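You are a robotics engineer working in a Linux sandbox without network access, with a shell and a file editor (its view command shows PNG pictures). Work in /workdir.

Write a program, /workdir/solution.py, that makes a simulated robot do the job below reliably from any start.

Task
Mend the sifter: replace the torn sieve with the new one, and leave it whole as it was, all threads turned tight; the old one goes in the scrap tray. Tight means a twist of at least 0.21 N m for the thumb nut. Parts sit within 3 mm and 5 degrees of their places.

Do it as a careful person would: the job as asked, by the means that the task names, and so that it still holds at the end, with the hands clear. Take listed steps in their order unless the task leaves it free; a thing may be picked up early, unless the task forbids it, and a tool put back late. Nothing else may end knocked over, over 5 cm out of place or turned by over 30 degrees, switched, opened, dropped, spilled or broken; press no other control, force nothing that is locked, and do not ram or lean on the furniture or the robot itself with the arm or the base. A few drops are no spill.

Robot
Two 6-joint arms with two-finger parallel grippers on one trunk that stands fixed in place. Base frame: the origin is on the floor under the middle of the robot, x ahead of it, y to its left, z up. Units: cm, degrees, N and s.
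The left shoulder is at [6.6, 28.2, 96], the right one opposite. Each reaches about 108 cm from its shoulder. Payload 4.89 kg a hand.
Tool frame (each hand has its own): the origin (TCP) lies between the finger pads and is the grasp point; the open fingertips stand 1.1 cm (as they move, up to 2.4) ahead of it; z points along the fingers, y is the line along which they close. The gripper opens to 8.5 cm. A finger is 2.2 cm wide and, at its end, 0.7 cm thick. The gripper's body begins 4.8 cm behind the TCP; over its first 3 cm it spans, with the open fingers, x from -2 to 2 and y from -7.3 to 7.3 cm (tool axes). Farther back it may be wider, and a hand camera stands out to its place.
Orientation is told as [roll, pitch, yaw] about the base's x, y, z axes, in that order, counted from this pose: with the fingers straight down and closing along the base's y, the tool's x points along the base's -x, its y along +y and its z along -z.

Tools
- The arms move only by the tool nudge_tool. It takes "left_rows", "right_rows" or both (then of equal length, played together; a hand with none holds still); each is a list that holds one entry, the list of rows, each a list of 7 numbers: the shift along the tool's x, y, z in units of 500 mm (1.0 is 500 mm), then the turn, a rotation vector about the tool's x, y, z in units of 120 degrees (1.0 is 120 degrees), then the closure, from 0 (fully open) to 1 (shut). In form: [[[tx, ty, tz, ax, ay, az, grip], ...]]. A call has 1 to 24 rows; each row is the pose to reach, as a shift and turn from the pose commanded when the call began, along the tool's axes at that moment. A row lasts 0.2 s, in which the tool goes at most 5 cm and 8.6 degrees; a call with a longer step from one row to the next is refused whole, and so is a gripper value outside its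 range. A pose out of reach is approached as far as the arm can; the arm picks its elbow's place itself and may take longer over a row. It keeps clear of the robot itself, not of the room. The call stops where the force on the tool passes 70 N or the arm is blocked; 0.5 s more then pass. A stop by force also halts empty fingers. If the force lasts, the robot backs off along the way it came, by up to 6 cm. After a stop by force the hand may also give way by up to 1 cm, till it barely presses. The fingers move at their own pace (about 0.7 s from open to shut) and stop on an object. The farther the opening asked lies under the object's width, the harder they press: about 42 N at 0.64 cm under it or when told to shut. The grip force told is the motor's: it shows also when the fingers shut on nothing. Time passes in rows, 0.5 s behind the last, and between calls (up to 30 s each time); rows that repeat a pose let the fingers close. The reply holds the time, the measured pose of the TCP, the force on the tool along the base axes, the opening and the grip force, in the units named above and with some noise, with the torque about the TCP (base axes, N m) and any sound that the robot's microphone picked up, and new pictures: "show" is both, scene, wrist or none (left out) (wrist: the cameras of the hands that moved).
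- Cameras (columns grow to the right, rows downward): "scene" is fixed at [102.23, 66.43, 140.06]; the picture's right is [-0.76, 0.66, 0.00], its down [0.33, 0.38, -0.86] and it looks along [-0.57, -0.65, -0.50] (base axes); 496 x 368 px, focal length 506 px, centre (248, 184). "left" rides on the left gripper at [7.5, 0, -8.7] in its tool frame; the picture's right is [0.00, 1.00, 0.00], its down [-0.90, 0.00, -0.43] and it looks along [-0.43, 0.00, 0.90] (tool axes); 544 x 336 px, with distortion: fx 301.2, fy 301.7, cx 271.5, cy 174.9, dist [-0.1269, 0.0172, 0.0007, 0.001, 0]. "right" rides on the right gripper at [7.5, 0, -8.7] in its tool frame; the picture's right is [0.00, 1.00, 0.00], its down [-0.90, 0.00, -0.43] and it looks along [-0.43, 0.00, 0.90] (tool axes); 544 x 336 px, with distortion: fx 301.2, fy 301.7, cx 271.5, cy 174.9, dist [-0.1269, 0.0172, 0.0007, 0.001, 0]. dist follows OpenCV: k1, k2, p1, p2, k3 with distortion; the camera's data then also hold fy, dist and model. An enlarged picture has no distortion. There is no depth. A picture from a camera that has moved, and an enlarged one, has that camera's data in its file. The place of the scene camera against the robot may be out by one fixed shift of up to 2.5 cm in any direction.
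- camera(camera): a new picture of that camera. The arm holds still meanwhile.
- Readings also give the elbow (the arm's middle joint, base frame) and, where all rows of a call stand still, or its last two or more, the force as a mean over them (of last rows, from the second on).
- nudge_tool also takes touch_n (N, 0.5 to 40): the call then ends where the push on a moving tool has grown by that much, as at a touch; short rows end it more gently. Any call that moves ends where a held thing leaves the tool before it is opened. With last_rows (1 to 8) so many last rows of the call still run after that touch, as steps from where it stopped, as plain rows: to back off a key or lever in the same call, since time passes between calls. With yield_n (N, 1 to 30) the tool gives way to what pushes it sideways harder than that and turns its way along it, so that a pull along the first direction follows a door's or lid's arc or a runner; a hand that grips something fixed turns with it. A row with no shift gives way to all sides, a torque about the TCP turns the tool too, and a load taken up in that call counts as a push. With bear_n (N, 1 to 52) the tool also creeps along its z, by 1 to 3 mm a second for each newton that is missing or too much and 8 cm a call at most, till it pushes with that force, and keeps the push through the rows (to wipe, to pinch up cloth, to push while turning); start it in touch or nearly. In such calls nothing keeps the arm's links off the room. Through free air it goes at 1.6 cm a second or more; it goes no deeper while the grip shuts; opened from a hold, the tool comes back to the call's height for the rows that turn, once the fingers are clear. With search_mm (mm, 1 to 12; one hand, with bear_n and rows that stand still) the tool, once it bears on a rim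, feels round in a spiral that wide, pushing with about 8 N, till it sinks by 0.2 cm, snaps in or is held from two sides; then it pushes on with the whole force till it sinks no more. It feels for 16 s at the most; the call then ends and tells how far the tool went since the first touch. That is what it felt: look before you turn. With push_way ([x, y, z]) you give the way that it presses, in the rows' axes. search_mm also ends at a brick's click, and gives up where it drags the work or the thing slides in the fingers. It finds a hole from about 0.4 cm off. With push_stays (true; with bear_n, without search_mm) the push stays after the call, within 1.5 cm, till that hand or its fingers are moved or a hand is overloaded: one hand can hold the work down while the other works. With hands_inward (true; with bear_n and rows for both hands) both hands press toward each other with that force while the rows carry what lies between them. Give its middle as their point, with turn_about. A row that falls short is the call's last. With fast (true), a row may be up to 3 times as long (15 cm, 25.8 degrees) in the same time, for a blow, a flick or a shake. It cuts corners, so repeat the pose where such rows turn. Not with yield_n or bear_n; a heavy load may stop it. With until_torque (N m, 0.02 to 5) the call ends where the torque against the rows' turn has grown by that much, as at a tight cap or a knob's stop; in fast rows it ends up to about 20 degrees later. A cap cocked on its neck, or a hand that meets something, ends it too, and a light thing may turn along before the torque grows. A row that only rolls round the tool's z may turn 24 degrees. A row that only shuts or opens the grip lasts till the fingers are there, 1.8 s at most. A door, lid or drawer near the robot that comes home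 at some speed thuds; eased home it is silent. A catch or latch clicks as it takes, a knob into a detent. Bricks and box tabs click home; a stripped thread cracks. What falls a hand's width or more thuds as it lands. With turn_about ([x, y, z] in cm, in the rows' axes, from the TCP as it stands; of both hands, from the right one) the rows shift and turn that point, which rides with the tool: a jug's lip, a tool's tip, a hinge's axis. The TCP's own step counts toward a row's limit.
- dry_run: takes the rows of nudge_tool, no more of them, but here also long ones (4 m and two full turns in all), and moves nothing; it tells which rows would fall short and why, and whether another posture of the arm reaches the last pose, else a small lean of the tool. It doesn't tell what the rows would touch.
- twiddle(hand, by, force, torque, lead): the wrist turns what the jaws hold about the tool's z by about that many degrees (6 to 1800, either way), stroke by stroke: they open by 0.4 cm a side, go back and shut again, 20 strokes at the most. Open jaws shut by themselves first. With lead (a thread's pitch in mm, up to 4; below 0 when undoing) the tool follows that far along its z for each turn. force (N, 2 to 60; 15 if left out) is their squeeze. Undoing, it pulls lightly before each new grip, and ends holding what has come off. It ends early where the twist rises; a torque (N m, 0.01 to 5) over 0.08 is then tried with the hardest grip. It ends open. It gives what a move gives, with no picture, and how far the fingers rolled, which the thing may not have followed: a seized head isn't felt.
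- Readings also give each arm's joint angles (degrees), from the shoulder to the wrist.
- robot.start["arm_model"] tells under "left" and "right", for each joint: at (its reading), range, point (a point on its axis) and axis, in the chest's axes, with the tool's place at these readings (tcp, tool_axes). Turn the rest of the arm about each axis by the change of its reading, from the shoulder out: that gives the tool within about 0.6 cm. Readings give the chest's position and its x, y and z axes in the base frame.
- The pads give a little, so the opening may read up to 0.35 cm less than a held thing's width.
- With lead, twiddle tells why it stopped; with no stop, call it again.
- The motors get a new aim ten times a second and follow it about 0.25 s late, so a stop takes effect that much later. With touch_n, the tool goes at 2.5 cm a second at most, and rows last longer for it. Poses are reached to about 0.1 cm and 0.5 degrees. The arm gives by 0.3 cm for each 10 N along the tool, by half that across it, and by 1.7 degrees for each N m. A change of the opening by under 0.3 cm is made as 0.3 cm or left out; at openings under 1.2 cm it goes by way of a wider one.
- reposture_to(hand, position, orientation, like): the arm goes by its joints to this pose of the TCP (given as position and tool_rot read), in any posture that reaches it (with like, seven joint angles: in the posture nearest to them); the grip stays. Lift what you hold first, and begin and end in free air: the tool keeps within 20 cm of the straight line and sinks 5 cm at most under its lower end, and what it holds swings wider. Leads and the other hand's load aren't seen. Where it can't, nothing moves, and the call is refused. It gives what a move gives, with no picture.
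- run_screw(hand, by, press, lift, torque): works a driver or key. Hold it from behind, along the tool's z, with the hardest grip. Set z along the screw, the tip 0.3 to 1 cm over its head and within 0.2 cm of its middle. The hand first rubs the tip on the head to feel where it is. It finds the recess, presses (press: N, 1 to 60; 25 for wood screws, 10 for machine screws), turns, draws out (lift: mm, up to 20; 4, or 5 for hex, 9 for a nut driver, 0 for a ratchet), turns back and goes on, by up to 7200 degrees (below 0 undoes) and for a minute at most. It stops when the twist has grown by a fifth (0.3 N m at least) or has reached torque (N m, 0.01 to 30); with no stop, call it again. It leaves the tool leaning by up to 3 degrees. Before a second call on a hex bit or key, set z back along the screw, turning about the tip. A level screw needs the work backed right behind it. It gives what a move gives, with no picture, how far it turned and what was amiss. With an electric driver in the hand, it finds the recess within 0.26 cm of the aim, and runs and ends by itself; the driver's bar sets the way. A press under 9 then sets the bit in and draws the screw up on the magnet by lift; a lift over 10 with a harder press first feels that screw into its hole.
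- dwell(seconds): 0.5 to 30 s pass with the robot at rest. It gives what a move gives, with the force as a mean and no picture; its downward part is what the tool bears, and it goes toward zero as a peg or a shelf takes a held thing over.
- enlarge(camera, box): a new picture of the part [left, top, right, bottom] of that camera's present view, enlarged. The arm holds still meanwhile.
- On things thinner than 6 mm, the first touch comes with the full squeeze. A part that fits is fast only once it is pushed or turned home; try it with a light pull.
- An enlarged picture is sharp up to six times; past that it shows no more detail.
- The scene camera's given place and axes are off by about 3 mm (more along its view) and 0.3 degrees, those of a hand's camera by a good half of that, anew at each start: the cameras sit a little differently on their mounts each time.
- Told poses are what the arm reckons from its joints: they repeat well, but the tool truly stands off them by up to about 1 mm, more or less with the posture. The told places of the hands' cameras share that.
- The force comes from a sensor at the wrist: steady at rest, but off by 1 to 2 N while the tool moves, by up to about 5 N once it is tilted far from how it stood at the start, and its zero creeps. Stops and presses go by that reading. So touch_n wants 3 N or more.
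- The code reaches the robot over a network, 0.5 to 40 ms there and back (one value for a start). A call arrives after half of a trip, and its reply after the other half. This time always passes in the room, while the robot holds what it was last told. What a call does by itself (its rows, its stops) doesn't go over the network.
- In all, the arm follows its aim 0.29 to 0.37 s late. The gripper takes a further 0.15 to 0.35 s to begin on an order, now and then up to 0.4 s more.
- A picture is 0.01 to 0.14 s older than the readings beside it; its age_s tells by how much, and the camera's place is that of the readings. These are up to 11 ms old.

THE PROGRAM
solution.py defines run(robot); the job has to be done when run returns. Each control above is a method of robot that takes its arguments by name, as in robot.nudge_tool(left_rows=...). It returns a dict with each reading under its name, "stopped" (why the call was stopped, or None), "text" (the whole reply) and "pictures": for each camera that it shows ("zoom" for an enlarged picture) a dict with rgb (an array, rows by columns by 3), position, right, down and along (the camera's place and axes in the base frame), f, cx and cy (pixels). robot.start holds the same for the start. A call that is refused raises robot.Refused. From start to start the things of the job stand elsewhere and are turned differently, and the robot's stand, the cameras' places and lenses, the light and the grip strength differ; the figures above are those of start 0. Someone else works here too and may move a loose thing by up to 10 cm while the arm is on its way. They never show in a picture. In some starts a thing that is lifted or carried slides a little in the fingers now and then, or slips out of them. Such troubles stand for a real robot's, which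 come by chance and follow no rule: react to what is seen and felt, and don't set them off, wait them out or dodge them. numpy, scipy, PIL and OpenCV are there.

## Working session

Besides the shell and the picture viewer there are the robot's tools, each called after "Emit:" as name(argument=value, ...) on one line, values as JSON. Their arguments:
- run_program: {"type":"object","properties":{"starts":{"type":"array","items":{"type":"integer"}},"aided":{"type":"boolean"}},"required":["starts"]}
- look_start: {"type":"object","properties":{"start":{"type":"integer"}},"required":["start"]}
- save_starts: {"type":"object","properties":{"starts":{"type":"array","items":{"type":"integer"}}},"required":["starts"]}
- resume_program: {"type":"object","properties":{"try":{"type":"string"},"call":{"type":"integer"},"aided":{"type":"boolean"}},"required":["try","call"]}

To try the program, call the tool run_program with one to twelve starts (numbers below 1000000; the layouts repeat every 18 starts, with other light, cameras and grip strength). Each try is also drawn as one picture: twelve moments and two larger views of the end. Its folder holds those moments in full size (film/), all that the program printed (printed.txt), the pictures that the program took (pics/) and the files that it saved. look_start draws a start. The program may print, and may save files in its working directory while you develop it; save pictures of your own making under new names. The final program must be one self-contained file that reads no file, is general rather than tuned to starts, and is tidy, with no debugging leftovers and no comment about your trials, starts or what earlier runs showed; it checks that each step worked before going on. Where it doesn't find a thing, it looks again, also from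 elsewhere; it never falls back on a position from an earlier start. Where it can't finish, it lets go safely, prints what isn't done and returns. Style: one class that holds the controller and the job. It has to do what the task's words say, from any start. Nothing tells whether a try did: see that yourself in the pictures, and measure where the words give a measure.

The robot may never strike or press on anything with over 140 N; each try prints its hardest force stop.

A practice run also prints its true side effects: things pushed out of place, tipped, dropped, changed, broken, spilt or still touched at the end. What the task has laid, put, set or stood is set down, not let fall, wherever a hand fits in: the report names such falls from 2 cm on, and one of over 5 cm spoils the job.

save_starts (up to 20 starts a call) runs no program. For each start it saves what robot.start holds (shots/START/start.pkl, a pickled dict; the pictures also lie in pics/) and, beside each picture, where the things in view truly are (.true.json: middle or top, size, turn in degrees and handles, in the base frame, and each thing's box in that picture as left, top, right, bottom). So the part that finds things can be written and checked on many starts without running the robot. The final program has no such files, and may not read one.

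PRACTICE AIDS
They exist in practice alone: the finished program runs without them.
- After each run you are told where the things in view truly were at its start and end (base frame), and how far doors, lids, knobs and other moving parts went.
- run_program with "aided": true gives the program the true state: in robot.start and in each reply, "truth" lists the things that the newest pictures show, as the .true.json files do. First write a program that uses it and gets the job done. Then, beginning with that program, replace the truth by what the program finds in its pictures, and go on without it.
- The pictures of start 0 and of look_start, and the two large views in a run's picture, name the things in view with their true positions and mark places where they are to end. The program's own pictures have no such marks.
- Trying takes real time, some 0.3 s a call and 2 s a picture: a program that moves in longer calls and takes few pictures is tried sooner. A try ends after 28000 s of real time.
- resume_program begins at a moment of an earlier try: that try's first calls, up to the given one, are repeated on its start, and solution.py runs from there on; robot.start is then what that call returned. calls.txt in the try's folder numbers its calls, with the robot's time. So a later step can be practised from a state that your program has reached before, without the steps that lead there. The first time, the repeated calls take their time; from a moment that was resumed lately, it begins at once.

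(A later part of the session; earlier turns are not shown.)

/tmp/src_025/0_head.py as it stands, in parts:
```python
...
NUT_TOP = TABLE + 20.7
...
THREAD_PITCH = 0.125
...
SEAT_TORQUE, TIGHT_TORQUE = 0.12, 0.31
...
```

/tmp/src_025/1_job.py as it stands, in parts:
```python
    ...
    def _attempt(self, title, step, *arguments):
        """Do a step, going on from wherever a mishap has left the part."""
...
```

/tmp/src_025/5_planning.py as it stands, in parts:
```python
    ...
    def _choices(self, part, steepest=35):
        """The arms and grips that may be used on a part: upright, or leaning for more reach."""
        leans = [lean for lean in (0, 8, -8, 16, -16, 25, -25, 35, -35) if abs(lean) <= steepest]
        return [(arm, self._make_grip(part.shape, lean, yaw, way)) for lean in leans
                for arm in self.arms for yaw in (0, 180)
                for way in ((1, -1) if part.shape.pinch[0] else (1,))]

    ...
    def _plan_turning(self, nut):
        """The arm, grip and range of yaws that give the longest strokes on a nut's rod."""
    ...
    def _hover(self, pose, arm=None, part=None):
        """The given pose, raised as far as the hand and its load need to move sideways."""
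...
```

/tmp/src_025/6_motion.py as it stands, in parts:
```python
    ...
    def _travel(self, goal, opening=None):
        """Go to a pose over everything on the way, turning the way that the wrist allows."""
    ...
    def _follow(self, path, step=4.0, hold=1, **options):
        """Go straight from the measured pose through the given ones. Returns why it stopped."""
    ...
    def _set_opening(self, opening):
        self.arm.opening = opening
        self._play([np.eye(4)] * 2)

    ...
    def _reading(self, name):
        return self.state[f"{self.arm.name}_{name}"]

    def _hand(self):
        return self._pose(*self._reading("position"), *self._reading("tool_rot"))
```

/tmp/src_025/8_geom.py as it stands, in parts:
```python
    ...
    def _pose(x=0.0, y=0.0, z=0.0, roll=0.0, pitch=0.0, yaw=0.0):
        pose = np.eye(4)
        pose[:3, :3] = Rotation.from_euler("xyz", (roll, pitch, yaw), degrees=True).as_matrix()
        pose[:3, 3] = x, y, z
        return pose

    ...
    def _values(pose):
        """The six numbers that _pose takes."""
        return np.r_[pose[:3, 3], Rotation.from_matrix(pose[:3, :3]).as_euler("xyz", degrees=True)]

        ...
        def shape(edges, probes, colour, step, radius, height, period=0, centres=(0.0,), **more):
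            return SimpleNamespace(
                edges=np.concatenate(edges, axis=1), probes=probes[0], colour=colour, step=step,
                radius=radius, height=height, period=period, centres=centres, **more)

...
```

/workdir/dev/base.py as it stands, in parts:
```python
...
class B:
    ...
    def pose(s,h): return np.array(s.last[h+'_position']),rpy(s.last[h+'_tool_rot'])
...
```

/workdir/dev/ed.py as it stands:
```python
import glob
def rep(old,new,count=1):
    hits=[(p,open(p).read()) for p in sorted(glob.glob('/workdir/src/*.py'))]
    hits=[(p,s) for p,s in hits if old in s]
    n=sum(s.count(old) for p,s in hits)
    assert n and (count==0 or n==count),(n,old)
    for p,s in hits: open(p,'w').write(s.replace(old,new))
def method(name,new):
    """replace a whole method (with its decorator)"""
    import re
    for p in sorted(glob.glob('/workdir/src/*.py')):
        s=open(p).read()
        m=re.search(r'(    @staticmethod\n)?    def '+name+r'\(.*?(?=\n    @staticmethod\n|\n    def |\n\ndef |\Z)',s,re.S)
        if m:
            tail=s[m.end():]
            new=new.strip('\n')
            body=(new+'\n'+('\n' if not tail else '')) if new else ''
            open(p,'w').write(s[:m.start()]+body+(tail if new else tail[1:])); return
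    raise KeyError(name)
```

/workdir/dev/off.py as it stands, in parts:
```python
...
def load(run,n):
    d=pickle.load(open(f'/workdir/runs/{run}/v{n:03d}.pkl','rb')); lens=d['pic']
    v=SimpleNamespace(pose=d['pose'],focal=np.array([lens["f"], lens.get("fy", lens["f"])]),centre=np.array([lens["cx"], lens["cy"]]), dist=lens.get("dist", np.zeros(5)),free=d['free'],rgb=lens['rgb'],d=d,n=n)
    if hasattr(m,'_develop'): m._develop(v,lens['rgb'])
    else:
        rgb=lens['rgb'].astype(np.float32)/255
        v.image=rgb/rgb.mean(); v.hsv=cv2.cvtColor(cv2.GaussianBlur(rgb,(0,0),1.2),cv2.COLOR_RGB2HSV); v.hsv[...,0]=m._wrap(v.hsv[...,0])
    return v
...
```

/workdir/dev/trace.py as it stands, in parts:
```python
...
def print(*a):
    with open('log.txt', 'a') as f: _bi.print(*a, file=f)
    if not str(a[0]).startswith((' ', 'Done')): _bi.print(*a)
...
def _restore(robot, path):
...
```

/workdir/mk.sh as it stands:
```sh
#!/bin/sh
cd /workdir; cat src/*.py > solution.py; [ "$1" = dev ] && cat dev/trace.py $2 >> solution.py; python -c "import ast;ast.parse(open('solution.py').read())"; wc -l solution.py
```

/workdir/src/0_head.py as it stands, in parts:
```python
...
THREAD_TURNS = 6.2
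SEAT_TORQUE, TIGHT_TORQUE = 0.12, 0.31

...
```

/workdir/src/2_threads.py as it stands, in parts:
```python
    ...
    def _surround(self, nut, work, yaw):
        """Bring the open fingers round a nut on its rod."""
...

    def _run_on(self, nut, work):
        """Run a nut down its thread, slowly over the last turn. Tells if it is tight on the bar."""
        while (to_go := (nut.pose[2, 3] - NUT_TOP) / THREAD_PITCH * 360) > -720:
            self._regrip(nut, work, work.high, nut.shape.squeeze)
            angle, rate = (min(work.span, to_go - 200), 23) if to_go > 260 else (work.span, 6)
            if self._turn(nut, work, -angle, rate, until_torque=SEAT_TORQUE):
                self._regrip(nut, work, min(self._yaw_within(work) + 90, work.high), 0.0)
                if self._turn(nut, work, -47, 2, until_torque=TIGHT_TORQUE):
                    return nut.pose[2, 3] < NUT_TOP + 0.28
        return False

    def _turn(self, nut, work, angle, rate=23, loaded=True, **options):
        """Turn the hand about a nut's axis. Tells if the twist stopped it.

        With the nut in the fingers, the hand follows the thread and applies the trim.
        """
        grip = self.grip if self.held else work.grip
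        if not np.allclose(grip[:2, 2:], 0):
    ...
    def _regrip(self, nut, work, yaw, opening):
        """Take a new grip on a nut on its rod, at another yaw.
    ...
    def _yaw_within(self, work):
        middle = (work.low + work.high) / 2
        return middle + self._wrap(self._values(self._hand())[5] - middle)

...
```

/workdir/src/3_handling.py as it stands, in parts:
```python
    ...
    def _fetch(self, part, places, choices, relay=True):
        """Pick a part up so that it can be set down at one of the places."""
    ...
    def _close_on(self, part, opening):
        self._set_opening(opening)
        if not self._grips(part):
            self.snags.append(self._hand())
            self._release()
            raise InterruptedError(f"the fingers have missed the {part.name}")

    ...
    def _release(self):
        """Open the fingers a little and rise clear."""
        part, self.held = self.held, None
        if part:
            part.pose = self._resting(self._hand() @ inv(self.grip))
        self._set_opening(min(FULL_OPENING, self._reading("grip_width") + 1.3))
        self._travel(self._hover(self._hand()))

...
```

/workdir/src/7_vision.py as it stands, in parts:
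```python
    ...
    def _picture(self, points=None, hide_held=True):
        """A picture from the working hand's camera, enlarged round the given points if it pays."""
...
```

```bash
cd /workdir && cut -c1-200 runs/019_start125/log.txt | sed 's/0\.0 0\.0 //g' | grep -v "detect\|regrip" | tail -50; python - <<'E'
import pickle
T=pickle.load(open('/workdir/runs/025_start2024/trace.pkl','rb'))['truth']
for c,t,tr in T:
    if c>392 and c<420 or c>468 or c<20: print(c,t['left_tool_rot'][2],[(x['centre'],x['yaw']) for x in tr if 'nut' in x['name']])
E
```

```text
  1138.9 c616 turn(second nut right[-53,97] -150.00 23) -> False <84.83 -3.59 98.43|0.0 -7.7 -52.9> F[1.8, 1.5, -1.5] T0.05 w2.89/18
  1145.0 c618 turn(second nut right[-53,97] 150.21) -> False <84.94 -4.01 98.43|0.3 -8.0 97.5> F[-0.8, 0.8, -0.5] T0.01 w4.25/0
  1145.0 c619 set_stand(<81.45 3.17 0.00|-60.8>) -> None 
  1147.7 c621 close_on(second nut 2.60) -> None <85.14 -4.31 98.44|0.0 -7.9 97.4> F[0.3, 1.4, 0.6] T-0.03 w2.89/17
  1152.2 c622 turn(second nut right[-53,97] -150.00 23) -> False <84.76 -3.72 98.40|0.1 -8.1 -52.9> F[0.7, -2.0, -1.4] T0.06 w2.89/17
  1158.2 c624 turn(second nut right[-53,97] 150.31) -> False <84.91 -4.03 98.38|0.1 -7.9 97.7> F[-1.1, 0.0, -1.2] T0.0 w4.25/0
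  1158.2 c625 set_stand(<81.37 3.05 0.00|-60.8>) -> None 
  1161.3 c627 close_on(second nut 2.60) -> None <85.06 -4.47 98.38|0.1 -8.1 97.2> F[-0.9, 1.1, -2.0] T0.0 w2.89/18
  1166.2 c628 turn(second nut right[-53,97] -150.00 23) -> False <84.82 -3.67 98.35|0.1 -8.1 -53.0> F[2.3, 1.5, -2.0] T0.07 w2.89/18
  1172.2 c630 turn(second nut right[-53,97] 150.31) -> False <84.97 -4.07 98.35|-0.2 -7.9 97.6> F[-1.3, 1.1, -1.6] T0.0 w4.25/0
  1172.2 c631 set_stand(<81.48 3.18 0.00|-60.8>) -> None 
  1175.2 c633 close_on(second nut 2.60) -> None <85.19 -4.29 98.35|0.3 -8.1 97.0> F[-1.2, 1.2, -0.9] T0.0 w2.89/18
  1179.7 c634 turn(second nut right[-53,97] -150.00 23) -> False <84.88 -3.79 98.31|0.1 -8.1 -52.9> F[2.6, -2.2, -0.8] T0.04 w2.89/17
  1186.6 c636 turn(second nut right[-53,97] 150.41) -> False <84.93 -4.05 98.24|0.2 -8.2 97.6> F[-0.5, 1.4, -1.4] T0.02 w4.25/0
  1186.6 c637 set_stand(<81.47 3.08 0.00|-60.8>) -> None 
  1189.7 c639 close_on(second nut 2.60) -> None <85.19 -4.39 98.32|-0.1 -8.0 97.1> F[-0.4, 0.5, -1.2] T0.0 w2.89/17
  1194.2 c640 turn(second nut right[-53,97] -150.00 23) -> False <84.86 -3.77 98.25|0.1 -8.3 -53.0> F[2.3, -2.1, -1.1] T0.05 w2.89/18
  1200.7 c642 turn(second nut right[-53,97] 150.41) -> False <84.96 -4.00 98.30|0.0 -8.1 97.8> F[-0.7, 0.9, -0.7] T-0.01 w4.25/0
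  1200.7 c643 set_stand(<81.44 3.08 0.00|-60.8>) -> None 
  1203.8 c645 close_on(second nut 2.60) -> None <85.14 -4.47 98.22|-0.3 -7.9 97.3> F[-1.1, 1.0, -1.4] T-0.03 w2.89/17
  1208.3 c646 turn(second nut right[-53,97] -150.00 23) -> False <84.80 -3.78 98.18|-0.1 -8.5 -53.0> F[1.2, -1.2, -1.0] T0.05 w2.89/17
  1214.3 c648 turn(second nut right[-53,97] 150.41) -> False <84.86 -4.14 98.12|0.0 -8.1 97.6> F[-1.1, 0.9, -0.8] T-0.02 w4.25/0
  1214.3 c649 set_stand(<81.43 2.93 0.00|-60.8>) -> None 
  1217.0 c651 close_on(second nut 2.60) -> None <85.15 -4.49 98.24|0.0 -7.7 97.1> F[-4.2, 1.4, 0.3] T-0.01 w2.89/17
  1222.3 c652 turn(second nut right[-53,97] -150.00 23) -> False <84.88 -3.80 98.18|0.0 -8.2 -52.8> F[1.0, -0.9, -0.6] T0.06 w2.89/17
  1228.4 c654 turn(second nut right[-53,97] 150.21) -> False <85.00 -4.05 98.16|0.0 -7.9 97.5> F[-0.1, 0.6, -1.4] T0.02 w4.25/0
  1228.4 c655 set_stand(<81.51 2.98 0.00|-60.8>) -> None 
  1231.3 c657 close_on(second nut 2.60) -> None <85.23 -4.53 98.15|0.0 -7.9 97.2> F[-1.3, 0.7, -0.8] T-0.04 w2.89/17
  1235.8 c658 turn(second nut right[-53,97] -150.00 23) -> False <84.86 -3.77 98.11|-0.1 -8.1 -52.8> F[1.6, -1.9, -0.9] T0.05 w2.89/17
  1242.0 c660 turn(second nut right[-53,97] 150.11) -> False <85.00 -4.13 98.09|-0.2 -7.9 97.4> F[-1.2, 0.8, -0.9] T-0.02 w4.25/0
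  1242.0 c661 set_stand(<81.51 2.96 0.00|-60.8>) -> None 
  1244.9 c663 close_on(second nut 2.60) -> None <85.17 -4.57 98.11|0.2 -8.1 97.3> F[-2.0, 1.5, -1.5] T-0.02 w2.89/17
  1250.2 c664 turn(second nut right[-53,97] -150.00 23) -> False <84.85 -3.87 98.09|0.1 -8.2 -52.8> F[2.4, -3.7, -1.6] T0.03 w2.89/17
  1256.7 c666 turn(second nut right[-53,97] 150.21) -> False <84.94 -4.12 98.01|0.0 -7.9 97.4> F[-0.9, 0.8, -1.4] T-0.01 w4.25/0
  1256.7 c667 set_stand(<81.50 2.87 0.00|-60.8>) -> None 
  1259.6 c669 close_on(second nut 2.60) -> None <85.17 -4.60 98.06|0.0 -7.8 97.4> F[-0.3, 1.2, -0.7] T-0.01 w2.89/17
  1264.3 c670 turn(second nut right[-53,97] -150.00 23) -> False <84.83 -3.94 98.02|0.1 -8.1 -52.6> F[-1.5, -4.7, -2.1] T0.03 w2.89/16
  1271.0 c672 turn(second nut right[-53,97] 150.11) -> False <84.93 -4.16 97.97|-0.1 -8.0 97.3> F[-0.5, -0.1, -0.6] T-0.01 w4.25/0
  1271.0 c673 set_stand(<81.49 2.82 0.00|-60.8>) -> None 
  1273.7 c675 close_on(second nut 2.60) -> None <85.18 -4.71 98.00|0.0 -8.0 97.8> F[-0.5, 1.0, -0.8] T0.0 w2.92/17
  1276.6 c676 turn(second nut right[-53,97] -80.90 23) -> False <84.74 -4.38 97.94|-0.1 -7.8 16.8> F[-2.8, -1.8, -1.3] T0.01 w2.92/18
  1281.0 c678 turn(second nut right[-53,97] 80.51) -> False <85.07 -4.47 97.96|0.0 -8.0 97.2> F[-0.5, 0.5, -0.6] T0.0 w4.25/0
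  1281.0 c679 set_stand(<81.58 2.84 0.00|-60.8>) -> None 
  1284.0 c681 close_on(second nut 2.60) -> None <85.30 -4.67 97.98|0.2 -7.9 97.2> F[-1.6, -1.6, -1.9] T0.0 w2.96/18
  1288.9 c682 turn(second nut right[-53,97] -150.00 6) -> True <84.84 -4.20 97.93|0.0 -7.8 -6.4> F[-2.4, -0.3, -1.2] T-0.13 w2.96/17
  1293.5 c684 turn(second nut right[-53,97] 89.90) -> False <85.14 -4.38 97.90|-0.0 -7.8 84.0> F[-1.2, 0.6, -1.2] T-0.02 w4.28/0
  1293.5 c685 set_stand(<81.65 2.88 0.00|-60.8>) -> None 
  1296.4 c687 close_on(second nut 0.00) -> None <85.25 -4.66 97.99|0.1 -8.4 83.5> F[1.7, 1.7, 0.1] T0.01 w2.96/37
  1300.2 c688 turn(second nut right[-53,97] -47 2) -> True <85.13 -4.66 98.00|0.0 -8.3 71.4> F[-2.8, 0.5, -0.2] T-0.17 w2.96/37
  1304.4 c691 release() -> None <85.16 -4.65 100.23|0.0 -8.3 71.9> F[-1.1, 0.7, -1.9] T-0.03 w4.25/0
1 -0.1 [([56.7, 14.3, 95.9], 3.0), ([72.6, 15.2, 95.9], 3.0)]
2 -0.1 [([56.7, 14.3, 95.9], 3.0), ([72.6, 15.2, 95.9], 3.0)]Traceback (most recent call last):
  File "<stdin>", line 4, in <module>
KeyError: 'left_tool_rot'
```

```bash
cd /workdir && python - <<'E'
import pickle
T=pickle.load(open('/workdir/runs/025_start2024/trace.pkl','rb'))['truth']
for c,t,tr in T:
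    if c>392 and c<420 or c>468: print(c,t.get('left_tool_rot'),[(x['centre'],x['yaw']) for x in tr if 'nut' in x['name']])
E
cat > dev/x.py <<'E'

def run(robot):
    m = _restore(robot, '/workdir/runs/025_start2024/ck411.pkl')
    nut = m.nuts[0]
    def yaw():
        m._picture(); return [x['yaw'] for x in _TR['truth'][-1][2] if 'nut' in x['name'] and x['centre'][2] > 90]
    def odd(): return [l[:300] for l in m.state['text'].split('\n') if not l.startswith(('right_', 'left_', 'chest', 'time'))]
    work = m._plan_turning(nut)
    m._surround(nut, work, work.high - 10)
    m._close_on(nut, 0.0)
    print('  CHECK start', yaw(), m._reading('ft_torque'))
    for tq in (0.1, 0.15, 0.21, 0.26, 0.31, 0.31, 0.4):
        y0 = m._values(m._hand())[5]; t0 = m._reading('ft_torque')[2]
        m._turn(nut, work, -47, 2, until_torque=tq)
        print('  CHECK', tq, 'from T', t0, 'turned', round(m._values(m._hand())[5] - y0, 1), 'T', m._reading('ft_torque')[2], m.state['stopped'], odd(), yaw())
        m._set_opening(4.2); print('  CHECK open', m._reading('ft_torque')[2], yaw()); m._close_on(nut, 0.0)
    m._release()
    _pk.dump(_TR, open('trace.pkl', 'wb'))
E
./mk.sh dev dev/x.py
```

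```text
393 None [([56.7, 14.7, 96.0], -39.0), ([54.9, 30.0, 76.8], 92.0)]
394 [0.1, -0.1, 144.7] [([56.7, 14.7, 96.0], -39.0), ([54.9, 30.0, 76.8], 92.0)]
395 [0.2, -0.1, 145.2] [([56.6, 14.7, 96.0], -39.0), ([54.9, 30.0, 76.8], 92.0)]
396 [0.2, 0.0, 34.6] [([56.6, 14.7, 96.0], -149.0), ([54.9, 30.0, 76.8], 92.0)]
397 [0.2, 0.0, 34.6] [([56.6, 14.7, 96.0], -149.0), ([54.9, 30.0, 76.8], 92.0)]
398 [0.0, -0.1, 145.0] [([56.6, 14.7, 96.0], -149.0), ([54.9, 30.0, 76.8], 92.0)]
399 None [([56.6, 14.7, 96.0], -149.0), ([54.9, 30.0, 76.8], 92.0)]
400 [-0.1, -0.1, 145.0] [([56.6, 14.7, 96.0], -149.0), ([54.9, 30.0, 76.8], 92.0)]
401 [0.0, -0.1, 144.9] [([56.6, 14.7, 96.0], -149.0), ([54.9, 30.0, 76.8], 92.0)]
402 [0.0, 0.0, 64.6] [([56.6, 14.7, 96.0], 131.0), ([54.9, 30.0, 76.8], 92.0)]
403 [0.0, 0.0, 64.7] [([56.6, 14.7, 96.0], 131.0), ([54.9, 30.0, 76.8], 92.0)]
404 [0.0, -0.1, 145.4] [([56.6, 14.7, 96.0], 131.0), ([54.9, 30.0, 76.8], 92.0)]
405 None [([56.6, 14.7, 96.0], 131.0), ([54.9, 30.0, 76.8], 92.0)]
406 [0.0, -0.1, 144.8] [([56.6, 14.7, 96.0], 131.0), ([54.9, 30.0, 76.8], 92.0)]
407 [0.1, -0.1, 144.8] [([56.6, 14.7, 96.0], 131.0), ([54.9, 30.0, 76.8], 92.0)]
408 [0.2, 0.0, 130.9] [([56.6, 14.7, 96.0], 117.0), ([54.9, 30.0, 76.8], 92.0)]
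409 [0.2, 0.0, 131.5] [([56.6, 14.7, 96.0], 117.0), ([54.9, 30.0, 76.8], 92.0)]
410 [0.2, 0.0, 131.5] [([56.6, 14.7, 96.0], 117.0), ([54.9, 30.0, 76.8], 92.0)]
411 [0.2, 0.0, 131.5] [([56.6, 14.7, 96.0], 117.0), ([54.9, 30.0, 76.8], 92.0)]
412 [-0.1, -0.1, 160.1] [([56.6, 14.7, 96.0], 117.0), ([54.9, 30.0, 76.8], 92.0)]
413 None [([56.6, 14.7, 96.0], 117.0), ([54.9, 30.0, 76.8], 92.0)]
414 [0.0, -0.1, 160.1] [([56.6, 14.7, 96.0], 117.0), ([54.9, 30.0, 76.8], 92.0)]
415 [-0.1, 0.4, 159.5] [([56.6, 14.7, 96.0], 117.0), ([54.9, 30.0, 76.8], 92.0)]
416 [-0.1, 0.4, 159.5] [([56.6, 14.7, 96.0], 117.0), ([55.0, 30.0, 76.8], 92.0)]
417 None [([56.6, 14.7, 96.0], 117.0), ([55.0, 30.0, 76.8], 92.0)]
418 [-0.1, 0.4, 159.6] [([56.6, 14.7, 96.0], 117.0), ([54.9, 30.1, 79.7], 92.0)]
419 [-0.1, 0.3, 159.5] [([56.6, 14.7, 96.0], 117.0), ([55.0, 30.1, 88.6], 92.0)]
469 [0.1, 0.0, 148.8] [([56.7, 14.6, 96.0], 118.0), ([72.7, 15.5, 96.0], -37.0)]
470 [0.0, 0.1, 36.9] [([56.7, 14.6, 96.0], 118.0), ([72.7, 15.5, 96.0], -148.0)]
471 [0.0, 0.1, 36.9] [([56.7, 14.6, 96.0], 118.0), ([72.7, 15.5, 96.0], -148.0)]
472 [0.1, 0.0, 149.1] [([56.7, 14.6, 96.0], 118.0), ([72.7, 15.5, 96.0], -148.0)]
473 None [([56.7, 14.6, 96.0], 118.0), ([72.7, 15.5, 96.0], -148.0)]
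474 [0.1, 0.0, 148.9] [([56.7, 14.6, 96.0], 118.0), ([72.7, 15.5, 96.0], -148.0)]
475 [0.0, 0.0, 148.9] [([56.7, 14.6, 96.0], 118.0), ([72.7, 15.5, 96.0], -148.0)]
476 [0.0, -0.3, 66.6] [([56.7, 14.5, 96.0], 118.0), ([72.7, 15.5, 96.0], 133.0)]
477 [0.0, -0.3, 67.2] [([56.7, 14.5, 96.0], 118.0), ([72.7, 15.5, 96.0], 134.0)]
478 [0.0, -0.1, 149.0] [([56.7, 14.5, 96.0], 118.0), ([72.7, 15.5, 96.0], 134.0)]
479 None [([56.7, 14.5, 96.0], 118.0), ([72.7, 15.5, 96.0], 134.0)]
480 [0.0, -0.1, 148.9] [([56.7, 14.5, 96.0], 118.0), ([72.7, 15.5, 96.0], 134.0)]
481 [0.0, 0.0, 148.9] [([56.8, 14.5, 96.0], 119.0), ([72.7, 15.5, 96.0], 134.0)]
482 [0.1, 0.1, 132.0] [([56.8, 14.5, 96.0], 119.0), ([72.7, 15.5, 96.0], 117.0)]
483 [0.1, 0.1, 132.5] [([56.8, 14.5, 96.0], 119.0), ([72.7, 15.5, 96.0], 117.0)]
484 [0.1, 0.1, 132.5] [([56.8, 14.5, 96.0], 119.0), ([72.7, 15.5, 96.0], 117.0)]
485 [0.1, 0.1, 132.5] [([56.8, 14.5, 96.0], 119.0), ([72.7, 15.5, 96.0], 117.0)]
486 [-0.1, 0.2, -0.1] [([56.8, 14.5, 96.0], 119.0), ([72.7, 15.5, 96.0], 117.0)]
1401 solution.py
```

Emit:
resume_program(try="025_start2024", call=411, aided=true)

```text
start 2024: the program ran to its end; ended at 775 s after 44 calls; force stops 0; side effects: none; picture: runs/027_start2024/film.png
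truly, at the start (base frame, cm): sifter stand middle [64.7, 14.8, 86.0], turned 3.0 degrees; sieve pan middle [64.7, 14.8, 79.7], turned 3.0 degrees; blue sieve middle [64.7, 14.8, 82.9], turned 3.0 degrees; new sieve middle [42.6, 26.3, 77.9], turned -178.0 degrees; red sieve middle [64.7, 14.8, 89.3], turned 3.0 degrees; sieve lid middle [64.7, 14.8, 92.2], turned 3.0 degrees; clamp bar middle [64.7, 14.8, 94.4], turned 3.0 degrees; thumb nut middle [56.7, 14.3, 95.9], turned 3.0 degrees; thumb nut middle [72.6, 15.2, 95.9], turned 3.0 degrees; torn sieve middle [64.7, 14.8, 86.1], turned 3.0 degrees; scrap tray top [79.9, -5.0, 76.4], turned -45.0 degrees
truly, at the end (base frame, cm): sifter stand middle [64.6, 15.0, 86.0], turned 2.0 degrees; sieve pan middle [64.6, 15.1, 79.7], turned 3.0 degrees; blue sieve middle [64.6, 15.1, 82.9], turned 3.0 degrees; new sieve middle [64.6, 15.1, 86.1], turned -178.0 degrees; red sieve middle [64.6, 15.1, 89.3], turned 2.0 degrees; sieve lid middle [64.6, 15.1, 92.2], turned 2.0 degrees; clamp bar middle [64.7, 15.1, 94.5], turned 2.0 degrees; thumb nut middle [56.6, 14.7, 96.0], turned 110.0 degrees; thumb nut middle [54.9, 30.0, 76.8], turned 92.0 degrees; torn sieve middle [79.9, -4.8, 78.3], turned -14.0 degrees; scrap tray top [79.9, -5.0, 76.4], turned -45.0 degrees; scrap tray middle [79.9, -5.0, 77.5], turned -45.0 degrees
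```

```bash
cd /workdir && grep "CHECK" runs/027_start2024/log.txt | cut -c1-520
```

```text
  CHECK start [117.0] [-0.3, 0.14, 0.02]
  CHECK 0.1 from T 0.02 turned -1.3 T -0.24 stopped in row 3 (left hand): the torque grew by the amount asked; the commanded pose is now the measured one ["left joints allow a turn about the tool's z of: [320.0, -20.0]", 'stopped in row 3 (left hand): the torque grew by the amount asked; the commanded pose is now the measured one'] [117.0]
  CHECK open 0.0 [118.0]
  CHECK 0.15 from T 0.0 turned -0.6 T -0.27 stopped in row 2 (left hand): the torque grew by the amount asked; the commanded pose is now the measured one ["left joints allow a turn about the tool's z of: [320.0, -20.0]", 'stopped in row 2 (left hand): the torque grew by the amount asked; the commanded pose is now the measured one'] [118.0]
  CHECK open -0.01 [118.0]
  CHECK 0.21 from T 0.0 turned -0.9 T -0.25 stopped in row 2 (left hand): the torque grew by the amount asked; the commanded pose is now the measured one ["left joints allow a turn about the tool's z of: [320.0, -20.0]", 'stopped in row 2 (left hand): the torque grew by the amount asked; the commanded pose is now the measured one'] [117.0]
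  CHECK open 0.01 [118.0]
  CHECK 0.26 from T 0.03 turned -0.8 T -0.24 stopped in row 3 (left hand): the torque grew by the amount asked; the commanded pose is now the measured one ["left joints allow a turn about the tool's z of: [320.0, -20.0]", 'stopped in row 3 (left hand): the torque grew by the amount asked; the commanded pose is now the measured one'] [117.0]
  CHECK open 0.01 [118.0]
  CHECK 0.31 from T 0.02 turned -1.9 T -0.24 stopped in row 3 (left hand): the torque grew by the amount asked; the commanded pose is now the measured one ["left joints allow a turn about the tool's z of: [320.0, -20.0]", 'stopped in row 3 (left hand): the torque grew by the amount asked; the commanded pose is now the measured one'] [116.0]
  CHECK open 0.02 [116.0]
  CHECK 0.31 from T 0.09 turned -1.4 T -0.28 stopped in row 3 (left hand): the torque grew by the amount asked; the commanded pose is now the measured one ["left joints allow a turn about the tool's z of: [320.0, -20.0]", 'stopped in row 3 (left hand): the torque grew by the amount asked; the commanded pose is now the measured one'] [116.0]
  CHECK open 0.01 [116.0]
  CHECK 0.4 from T 0.0 turned -7.0 T -0.23 stopped in row 5 (left hand): the torque grew by the amount asked; the commanded pose is now the measured one ["left joints allow a turn about the tool's z of: [310.0, -30.0]", 'stopped in row 5 (left hand): the torque grew by the amount asked; the commanded pose is now the measured one'] [110.0]
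  CHECK open 0.01 [110.0]
```

```bash
cd /workdir && cat > dev/x.py <<'E'

def run(robot):
    m = _restore(robot, '/workdir/runs/025_start2024/ck411.pkl')
    m.nuts[1].mounted = True; m.nuts[1].pose = m.stand @ m.nuts[1].seat
    def yaw():
        m._picture(); return [(x['centre'], x['yaw']) for x in _TR['truth'][-1][2] if ('nut' in x['name'] or 'clamp' in x['name']) and x['centre'][2] > 90]
    for nut in m.nuts + m.nuts[:1]:
        work = m._plan_turning(nut)
        m._surround(nut, work, work.high - 10)
        m._close_on(nut, 0.0)
        print('  CHECK start', nut.name, yaw(), m._reading('ft_torque'))
        for tq in (0.1, 0.15, 0.21, 0.26, 0.31):
            y0 = m._values(m._hand())[5]; t0 = m._reading('ft_torque')[2]
            m._turn(nut, work, -47, 2, until_torque=tq)
            print('  CHECK', tq, 'from T', t0, 'turned', round(m._values(m._hand())[5] - y0, 1), 'T', m._reading('ft_torque')[2], m._reading('contact_force'), yaw())
            m._set_opening(4.2); m._close_on(nut, 0.0)
        m._release()
    _pk.dump(_TR, open('trace.pkl', 'wb'))
E
./mk.sh dev dev/x.py
```

```text
1401 solution.py
```

Emit:
resume_program(try="025_start2024", call=485, aided=true)

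```text
start 2024: the program ran to its end; ended at 969 s after 87 calls; force stops 0; side effects: none; picture: runs/028_start2024/film.png
truly, at the start (base frame, cm): sifter stand middle [64.7, 14.8, 86.0], turned 3.0 degrees; sieve pan middle [64.7, 14.8, 79.7], turned 3.0 degrees; blue sieve middle [64.7, 14.8, 82.9], turned 3.0 degrees; new sieve middle [42.6, 26.3, 77.9], turned -178.0 degrees; red sieve middle [64.7, 14.8, 89.3], turned 3.0 degrees; sieve lid middle [64.7, 14.8, 92.2], turned 3.0 degrees; clamp bar middle [64.7, 14.8, 94.4], turned 3.0 degrees; thumb nut middle [56.7, 14.3, 95.9], turned 3.0 degrees; thumb nut middle [72.6, 15.2, 95.9], turned 3.0 degrees; torn sieve middle [64.7, 14.8, 86.1], turned 3.0 degrees; scrap tray top [79.9, -5.0, 76.4], turned -45.0 degrees
truly, at the end (base frame, cm): sifter stand middle [64.7, 15.0, 86.0], turned 4.0 degrees; sieve pan middle [64.7, 15.1, 79.7], turned 4.0 degrees; blue sieve middle [64.7, 15.1, 82.9], turned 4.0 degrees; new sieve middle [64.8, 15.2, 86.1], turned -176.0 degrees; red sieve middle [64.8, 15.2, 89.3], turned 4.0 degrees; sieve lid middle [64.8, 15.2, 92.2], turned 3.0 degrees; clamp bar middle [64.8, 15.1, 94.5], turned 4.0 degrees; thumb nut middle [56.7, 14.5, 96.0], turned 114.0 degrees; thumb nut middle [72.7, 15.5, 96.0], turned 118.0 degrees; torn sieve middle [79.9, -4.8, 78.3], turned -14.0 degrees; scrap tray top [79.9, -5.0, 76.4], turned -45.0 degrees; scrap tray middle [79.9, -5.0, 77.5], turned -45.0 degrees
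```

```bash
cd /workdir && grep "CHECK" runs/028_start2024/log.txt | cut -c1-220
```

```text
  CHECK start first nut [([64.8, 15.1, 94.5], 4.0), ([56.8, 14.5, 96.0], 119.0)] [0.24, -0.24, -0.11]
  CHECK 0.1 from T -0.11 turned -0.6 T -0.26 [-0.9, -0.2, -1.1] [([64.8, 15.1, 94.5], 4.0), ([56.8, 14.5, 96.0], 119.0)]
  CHECK 0.15 from T -0.09 turned -0.5 T -0.25 [0.7, 1.0, -0.7] [([64.8, 15.1, 94.5], 4.0), ([56.8, 14.5, 96.0], 119.0)]
  CHECK 0.21 from T -0.01 turned -1.0 T -0.25 [-0.7, 0.3, -0.9] [([64.8, 15.1, 94.5], 4.0), ([56.8, 14.5, 96.0], 118.0)]
  CHECK 0.26 from T 0.03 turned -0.9 T -0.27 [-1.7, 0.1, 0.3] [([64.8, 15.1, 94.5], 4.0), ([56.8, 14.5, 96.0], 118.0)]
  CHECK 0.31 from T -0.02 turned -2.5 T -0.25 [1.3, 0.8, -1.1] [([64.8, 15.1, 94.5], 4.0), ([56.8, 14.5, 96.0], 116.0)]
  CHECK start second nut [([64.8, 15.1, 94.5], 4.0), ([72.7, 15.5, 96.0], 118.0)] [0.28, -0.27, -0.07]
  CHECK 0.1 from T -0.07 turned -0.8 T -0.26 [0.7, 1.1, -1.1] [([64.8, 15.1, 94.5], 4.0), ([72.7, 15.5, 96.0], 118.0)]
  CHECK 0.15 from T 0.02 turned -0.8 T -0.22 [-0.2, -0.3, -1.0] [([64.8, 15.1, 94.5], 4.0), ([72.7, 15.5, 96.0], 120.0)]
  CHECK 0.21 from T -0.03 turned -1.4 T -0.19 [-1.8, -0.5, 0.2] [([64.8, 15.1, 94.5], 4.0), ([72.7, 15.5, 96.0], 120.0)]
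  CHECK 0.26 from T -0.02 turned -2.0 T -0.25 [-1.4, -0.3, -0.2] [([64.8, 15.1, 94.5], 4.0), ([72.7, 15.5, 96.0], 119.0)]
  CHECK 0.31 from T 0.06 turned -2.8 T -0.21 [0.7, 0.8, -0.9] [([64.8, 15.1, 94.5], 4.0), ([72.7, 15.5, 96.0], 118.0)]
  CHECK start first nut [([64.8, 15.1, 94.5], 4.0), ([56.8, 14.5, 96.0], 116.0)] [-0.15, 0.06, 0.0]
  CHECK 0.1 from T 0.0 turned -1.2 T -0.26 [-3.0, 0.8, 0.2] [([64.8, 15.1, 94.5], 3.0), ([56.8, 14.5, 96.0], 118.0)]
  CHECK 0.15 from T -0.01 turned -0.6 T -0.24 [-0.9, 0.6, -0.7] [([64.8, 15.1, 94.5], 4.0), ([56.7, 14.5, 96.0], 118.0)]
  CHECK 0.21 from T 0.02 turned -1.3 T -0.28 [-1.0, 0.9, -0.2] [([64.8, 15.1, 94.5], 4.0), ([56.7, 14.5, 96.0], 117.0)]
  CHECK 0.26 from T -0.03 turned -1.1 T -0.26 [-1.0, 0.2, -0.4] [([64.8, 15.1, 94.5], 4.0), ([56.7, 14.5, 96.0], 117.0)]
  CHECK 0.31 from T -0.04 turned -5.0 T -0.24 [0.1, 0.5, -1.0] [([64.8, 15.1, 94.5], 4.0), ([56.7, 14.5, 96.0], 113.0)]
```

```bash
cd /workdir && for d in runs/020* runs/025*; do echo -n "$(basename $d) "; grep -A1 "regrip(.* 0.00) ->" $d/log.txt | grep -o " T-\?[0-9.]* w" | tr -d '\n'; grep -h " -47 2)" $d/log.txt | sed 's/.*nut \([a-z]*\)\[\(.*\)\] -47 2) -> \([A-Za-z]*\) <.* \(.*\)> F.*/ \3/' | tr -d '\n'; python - <<E
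import re
L=open('$d/log.txt').read().split('\n')
print('  deg',[round((float(re.search(r' (\S+)> F',L[i-1]).group(1))-float(re.search(r' (\S+)> F',l).group(1)))%360,1) for i,l in enumerate(L) if ' -47 2)' in l])
E
done
cat > dev/x.py <<'E'

def run(robot):
    m = _restore(robot, '/workdir/runs/025_start2024/ck13.pkl')
    def yaw():
        m._picture(); return [(x['centre'], x['yaw']) for x in _TR['truth'][-1][2] if ('nut' in x['name'] or 'clamp' in x['name']) and x['centre'][2] > 90]
    for nut in m.nuts:
        work = m._plan_turning(nut)
        m._surround(nut, work, work.high - 10)
        m._close_on(nut, 0.0)
        print('  CHECK start', nut.name, yaw(), m._reading('ft_torque'))
        for tq in (0.15, 0.21, 0.26, 0.31, 0.36, 0.42, 0.5):
            y0 = m._values(m._hand())[5]; t0 = m._reading('ft_torque')[2]
            m._turn(nut, work, -47, 2, until_torque=tq - t0)
            print('  CHECK', tq, 'from T', t0, 'turned', round(m._values(m._hand())[5] - y0, 1), 'T', m._reading('ft_torque')[2], m._reading('contact_force'), yaw())
            m._set_opening(4.2); m._close_on(nut, 0.0)
        m._release()
    _pk.dump(_TR, open('trace.pkl', 'wb'))
E
./mk.sh dev dev/x.py
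```

```text
020_start1082  T0.02 w T-0.13 w T0.03 w T-0.17 w True True  deg [8.9, 14.9]
020_start1083  T0.02 w T-0.23 w T0.06 w T-0.05 w True True  deg [34.1, 11.0]
020_start1084  T0.0 w T-0.12 w T0.0 w T-0.16 w True True  deg [10.9, 17.2]
020_start1085   deg []
020_start1086  T0.01 w T-0.17 w T-0.01 w T-0.04 w True True  deg [14.3, 15.5]
020_start1089  T-0.04 w T-0.24 w T-0.01 w T-0.19 w True True  deg [12.9, 13.4]
025_start1085  T0.0 w T-0.2 w T-0.01 w T-0.22 w True True  deg [12.8, 15.6]
025_start2016  T0.0 w T-0.15 w T-0.04 w T-0.18 w True True  deg [18.4, 16.4]
025_start2024  T-0.01 w T-0.21 w T0.02 w T-0.28 w True True  deg [13.9, 16.9]
025_start2028  T-0.01 w T-0.18 w T-0.01 w T-0.24 w True True  deg [13.4, 15.2]
025_start2030  T0.02 w T-0.26 w T-0.02 w T-0.16 w True True  deg [39.6, 17.2]
025_start2031  T0.0 w T-0.11 w T0.0 w T-0.12 w True True  deg [12.2, 8.5]
025_start2032  T0.0 w T-0.22 w T0.0 w T-0.18 w True True  deg [38.5, 19.7]
1400 solution.py
```

Emit:
resume_program(try="025_start2024", call=13, aided=true)

```text
start 2024: the program ran to its end; ended at 145 s after 90 calls; force stops 0; side effects: none; picture: runs/029_start2024/film.png
truly, at the start (base frame, cm): sifter stand middle [64.7, 14.8, 86.0], turned 3.0 degrees; sieve pan middle [64.7, 14.8, 79.7], turned 3.0 degrees; blue sieve middle [64.7, 14.8, 82.9], turned 3.0 degrees; new sieve middle [42.6, 26.3, 77.9], turned -178.0 degrees; red sieve middle [64.7, 14.8, 89.3], turned 3.0 degrees; sieve lid middle [64.7, 14.8, 92.2], turned 3.0 degrees; clamp bar middle [64.7, 14.8, 94.4], turned 3.0 degrees; thumb nut middle [56.7, 14.3, 95.9], turned 3.0 degrees; thumb nut middle [72.6, 15.2, 95.9], turned 3.0 degrees; torn sieve middle [64.7, 14.8, 86.1], turned 3.0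 degrees; scrap tray top [79.9, -5.0, 76.4], turned -45.0 degrees
truly, at the end (base frame, cm): sifter stand middle [64.7, 14.7, 86.0], turned 3.0 degrees; sieve pan middle [64.7, 14.7, 79.7], turned 3.0 degrees; blue sieve middle [64.7, 14.7, 82.9], turned 3.0 degrees; new sieve middle [42.6, 26.3, 77.9], turned -178.0 degrees; red sieve middle [64.7, 14.7, 89.3], turned 3.0 degrees; sieve lid middle [64.7, 14.7, 92.2], turned 3.0 degrees; clamp bar middle [64.7, 14.7, 94.4], turned 3.0 degrees; thumb nut middle [56.7, 14.3, 95.9], turned -25.0 degrees; thumb nut middle [72.6, 15.2, 95.9], turned -22.0 degrees; torn sieve middle [64.7, 14.7, 86.1], turned 3.0 degrees; scrap tray top [79.9, -5.0, 76.4], turned -45.0 degrees; scrap tray middle [79.9, -5.0, 77.5], turned -45.0 degrees; oval steel dish middle [95.7, 15.7, 76.8], turned 53.0 degrees; dropper bottle middle [109.3, 13.8, 77.2], turned 126.0 degrees; incense stick middle [101.9, 44.2, 85.4], turned 45.0 degrees
```

```bash
cd /workdir && grep "CHECK\|NOTE" runs/029_start2024/log.txt | cut -c1-220
```

```text
  CHECK start first nut [([64.7, 14.8, 94.4], 3.0), ([56.7, 14.3, 95.9], 3.0), ([72.6, 15.2, 95.9], 3.0)] [-0.11, -0.02, 0.03]
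  CHECK 0.15 from T 0.03 turned -1.9 T -0.12 [-0.5, 0.2, -0.5] [([64.7, 14.8, 94.4], 3.0), ([56.7, 14.3, 95.9], 1.0), ([72.6, 15.2, 95.9], 3.0)]
  CHECK 0.21 from T 0.01 turned -7.9 T -0.1 [0.7, 0.5, -0.2] [([64.7, 14.8, 94.4], 3.0), ([56.7, 14.3, 95.9], -7.0), ([72.6, 15.2, 95.9], 3.0)]
  CHECK 0.26 from T -0.02 turned -8.9 T -0.13 [-1.4, 0.9, 0.9] [([64.6, 14.8, 94.4], 3.0), ([56.7, 14.3, 95.9], -15.0), ([72.6, 15.2, 95.9], 3.0)]
  CHECK 0.31 from T -0.01 turned -3.7 T -0.26 [-0.4, 0.5, -0.2] [([64.6, 14.8, 94.4], 3.0), ([56.7, 14.3, 95.9], -19.0), ([72.6, 15.2, 95.9], 3.0)]
  CHECK 0.36 from T -0.06 turned -3.7 T -0.22 [-0.2, 0.1, 0.3] [([64.6, 14.8, 94.4], 3.0), ([56.7, 14.3, 95.9], -22.0), ([72.6, 15.2, 95.9], 3.0)]
  CHECK 0.42 from T 0.0 turned -1.3 T -0.33 [-0.3, 0.4, 0.0] [([64.6, 14.8, 94.4], 3.0), ([56.7, 14.3, 95.9], -24.0), ([72.6, 15.2, 95.9], 3.0)]
  CHECK 0.5 from T 0.0 turned -2.7 T -0.31 [-0.4, 0.2, -0.1] [([64.6, 14.8, 94.4], 3.0), ([56.7, 14.3, 95.9], -25.0), ([72.6, 15.2, 95.9], 3.0)]
  CHECK start second nut [([64.7, 14.7, 94.4], 3.0), ([56.7, 14.3, 95.9], -25.0), ([72.6, 15.2, 95.9], 3.0)] [-0.12, 0.02, -0.01]
  CHECK 0.15 from T -0.01 turned -5.8 T -0.14 [-0.5, 0.6, -0.1] [([64.7, 14.7, 94.4], 3.0), ([56.7, 14.3, 95.9], -25.0), ([72.6, 15.2, 95.9], -3.0)]
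  CHECK 0.21 from T 0.0 turned -6.5 T -0.14 [1.4, -0.2, 0.3] [([64.7, 14.7, 94.4], 3.0), ([56.7, 14.3, 95.9], -25.0), ([72.6, 15.2, 95.9], -9.0)]
  CHECK 0.26 from T -0.02 turned -2.8 T -0.24 [0.0, 0.9, 0.0] [([64.7, 14.7, 94.4], 3.0), ([56.7, 14.3, 95.9], -25.0), ([72.6, 15.2, 95.9], -11.0)]
  CHECK 0.31 from T 0.0 turned -3.7 T -0.26 [-0.5, 1.3, 0.0] [([64.7, 14.7, 94.4], 3.0), ([56.7, 14.3, 95.9], -25.0), ([72.6, 15.2, 95.9], -15.0)]
  CHECK 0.36 from T 0.0 turned -4.0 T -0.22 [-0.1, 0.6, -0.3] [([64.7, 14.7, 94.4], 3.0), ([56.7, 14.3, 95.9], -25.0), ([72.6, 15.2, 95.9], -17.0)]
  CHECK 0.42 from T 0.03 turned -3.2 T -0.34 [0.1, 0.9, -0.1] [([64.7, 14.7, 94.4], 3.0), ([56.7, 14.3, 95.9], -25.0), ([72.6, 15.2, 95.9], -19.0)]
  CHECK 0.5 from T 0.04 turned -3.6 T -0.1 [1.9, 0.6, -0.5] [([64.7, 14.7, 94.4], 3.0), ([56.7, 14.3, 95.9], -25.0), ([72.6, 15.2, 95.9], -22.0)]
```

```bash
cd /workdir && python - <<'E'
import sys; sys.path.insert(0,'dev')
from ed import *
rep("SEAT_TORQUE, TIGHT_TORQUE = 0.12, 0.31","SEAT_TORQUE, TIGHT_TORQUE = 0.12, 0.34")
method('_run_on','''
    def _run_on(self, nut, work):
        """Run a nut down its thread, slowly over the last turn. Tells if it is tight on the bar."""
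        while (to_go := (nut.pose[2, 3] - NUT_TOP) / THREAD_PITCH * 360) > -720:
            self._regrip(nut, work, work.high, nut.shape.squeeze)
            angle, rate = (min(work.span, to_go - 200), 23) if to_go > 260 else (work.span, 6)
            if (self._turn(nut, work, -angle, rate, until_torque=SEAT_TORQUE)
                    and all(self._tighten(nut, work) for _ in range(2))):
                return nut.pose[2, 3] < NUT_TOP + 0.28
        return False

    def _tighten(self, nut, work):
        """Twist a nut slowly with a new, hard grip. Tells if it stands the full torque."""
        self._regrip(nut, work, min(self._yaw_within(work) + 60, work.high), 0.0)
        preload = np.clip(self._reading("ft_torque")[2], -0.15, 0.05)
        return self._turn(nut, work, -47, 2, until_torque=float(TIGHT_TORQUE - preload))
''')
E
grep -ho "w2\.[0-9]*/[3-9][0-9]" runs/02*/log.txt runs/01[2-9]*/log.txt 2>/dev/null | cut -d/ -f2 | sort | uniq -c
grep CK runs/025_start2024/log.txt | tr '\n' ';'
cat > dev/x.py <<'E'

def run(robot):
    m = _restore(robot, '/workdir/runs/025_start2024/ck246.pkl')
    rng = np.random.default_rng(2); done = []
    def drop(k, part, dx, dy, dz):
        m._fetch(part, [m.stand @ part.seat], m._choices(part, 8))
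        goal = m._pose(dx, dy, dz) @ m.stand @ part.seat @ m.grip
        m._travel(m._hover(goal)); m._follow([goal])
        print('  DROP', k, part.name, dx, dy, dz); done.append(k)
        m._set_opening(m._reading('grip_width') + 0.8)
    try:
        k = 0
        for part, offsets in ((m.new, [(0.5, 0.3, 3), (0, 1.5, 8), (0, -4, 9), (-6, 3, 11)]), (m.upper, [(0.3, -1, 5), (1, 3, 7)]), (m.lid, [(0.5, 1, 4), (0, 3.5, 6), (0, -7, 6)]), (m.bar, [(0, 0.6, 4), (1, -3, 5)])):
            for o in offsets:
                k += 1
                m._attempt('drop', lambda: k in done or drop(k, part, *o))
            m._attempt('mount', m._mount, part)
    except Exception: print(_tb.format_exc())
    _pk.dump(_TR, open('trace.pkl', 'wb'))
E
./mk.sh dev dev/x.py
```

```text
      1 30
     38 32
    164 33
     42 34
    125 35
     32 36
    124 37
    106 38
      1 39
     14 40
     13 41
      7 42
     17 43
      2 44
      7 45
  CK 0 find the sifter, the new sieve and the tray;  CK 13 unscrew the first nut;  CK 96 unscrew the second nut;  CK 167 take off the clamp bar;  CK 187 take off the lid;  CK 206 take off the upper sieve;  CK 225 put the torn sieve in the tray;  CK 246 put on the new sieve;  CK 268 put on the upper sieve;  CK 290 put on the lid;  CK 312 put on the clamp bar;  CK 337 screw the first nut tight;  CK 411 screw the second nut tight;1407 solution.py
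```

Emit:
resume_program(try="025_start2024", call=246, aided=true)

```text
start 2024: the program ran to its end; ended at 660 s after 109 calls; force stops 0; side effects: none; picture: runs/030_start2024/film.png
truly, at the start (base frame, cm): sifter stand middle [64.7, 14.8, 86.0], turned 3.0 degrees; sieve pan middle [64.7, 14.8, 79.7], turned 3.0 degrees; blue sieve middle [64.7, 14.8, 82.9], turned 3.0 degrees; new sieve middle [42.6, 26.3, 77.9], turned -178.0 degrees; red sieve middle [64.7, 14.8, 89.3], turned 3.0 degrees; sieve lid middle [64.7, 14.8, 92.2], turned 3.0 degrees; clamp bar middle [64.7, 14.8, 94.4], turned 3.0 degrees; thumb nut middle [56.7, 14.3, 95.9], turned 3.0 degrees; thumb nut middle [72.6, 15.2, 95.9], turned 3.0 degrees; torn sieve middle [64.7, 14.8, 86.1], turned 3.0 degrees; scrap tray top [79.9, -5.0, 76.4], turned -45.0 degrees
truly, at the end (base frame, cm): sifter stand middle [64.7, 14.9, 86.0], turned 3.0 degrees; sieve pan middle [64.7, 15.0, 79.7], turned 2.0 degrees; blue sieve middle [64.7, 15.0, 82.9], turned 2.0 degrees; new sieve middle [65.0, 15.0, 86.5], turned -175.0 degrees; red sieve middle [84.2, 34.0, 77.9], turned 21.0 degrees; sieve lid middle [68.0, 45.0, 77.5], turned 21.0 degrees; clamp bar middle [67.2, 32.9, 76.7], turned -30.0 degrees; thumb nut middle [80.0, 24.0, 76.8], turned 89.0 degrees; thumb nut middle [54.9, 30.0, 76.8], turned 85.0 degrees; torn sieve middle [79.9, -4.9, 78.3], turned -14.0 degrees; scrap tray top [79.9, -5.0, 76.4], turned -45.0 degrees; scrap tray middle [79.9, -5.0, 77.5], turned -45.0 degrees
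Trying again to drop: the new sieve has slipped out of the fingers
Traceback (most recent call last):
  File "solution.py", line 1404, in run
    m._attempt('drop', lambda: k in done or drop(k, part, *o))
    ~~~~~~~~~~^^^^^^^^^^^^^^^^^^^^^^^^^^^^^^^^^^^^^^^^^^^^^^^^
  File "solution.py", line 1354, in _attempt
    return _oa(m, title, *a)
  File "solution.py", line 129, in _attempt
    self._search(thing)
    ~~~~~~~~~~~~^^^^^^^
  File "solution.py", line 1381, in _search
    try: _os(m, t)
         ~~~^^^^^^
  File "solution.py", line 524, in _search
    raise RuntimeError(f"the {thing.name} is nowhere to be seen")
RuntimeError: the new sieve is nowhere to be seen
```

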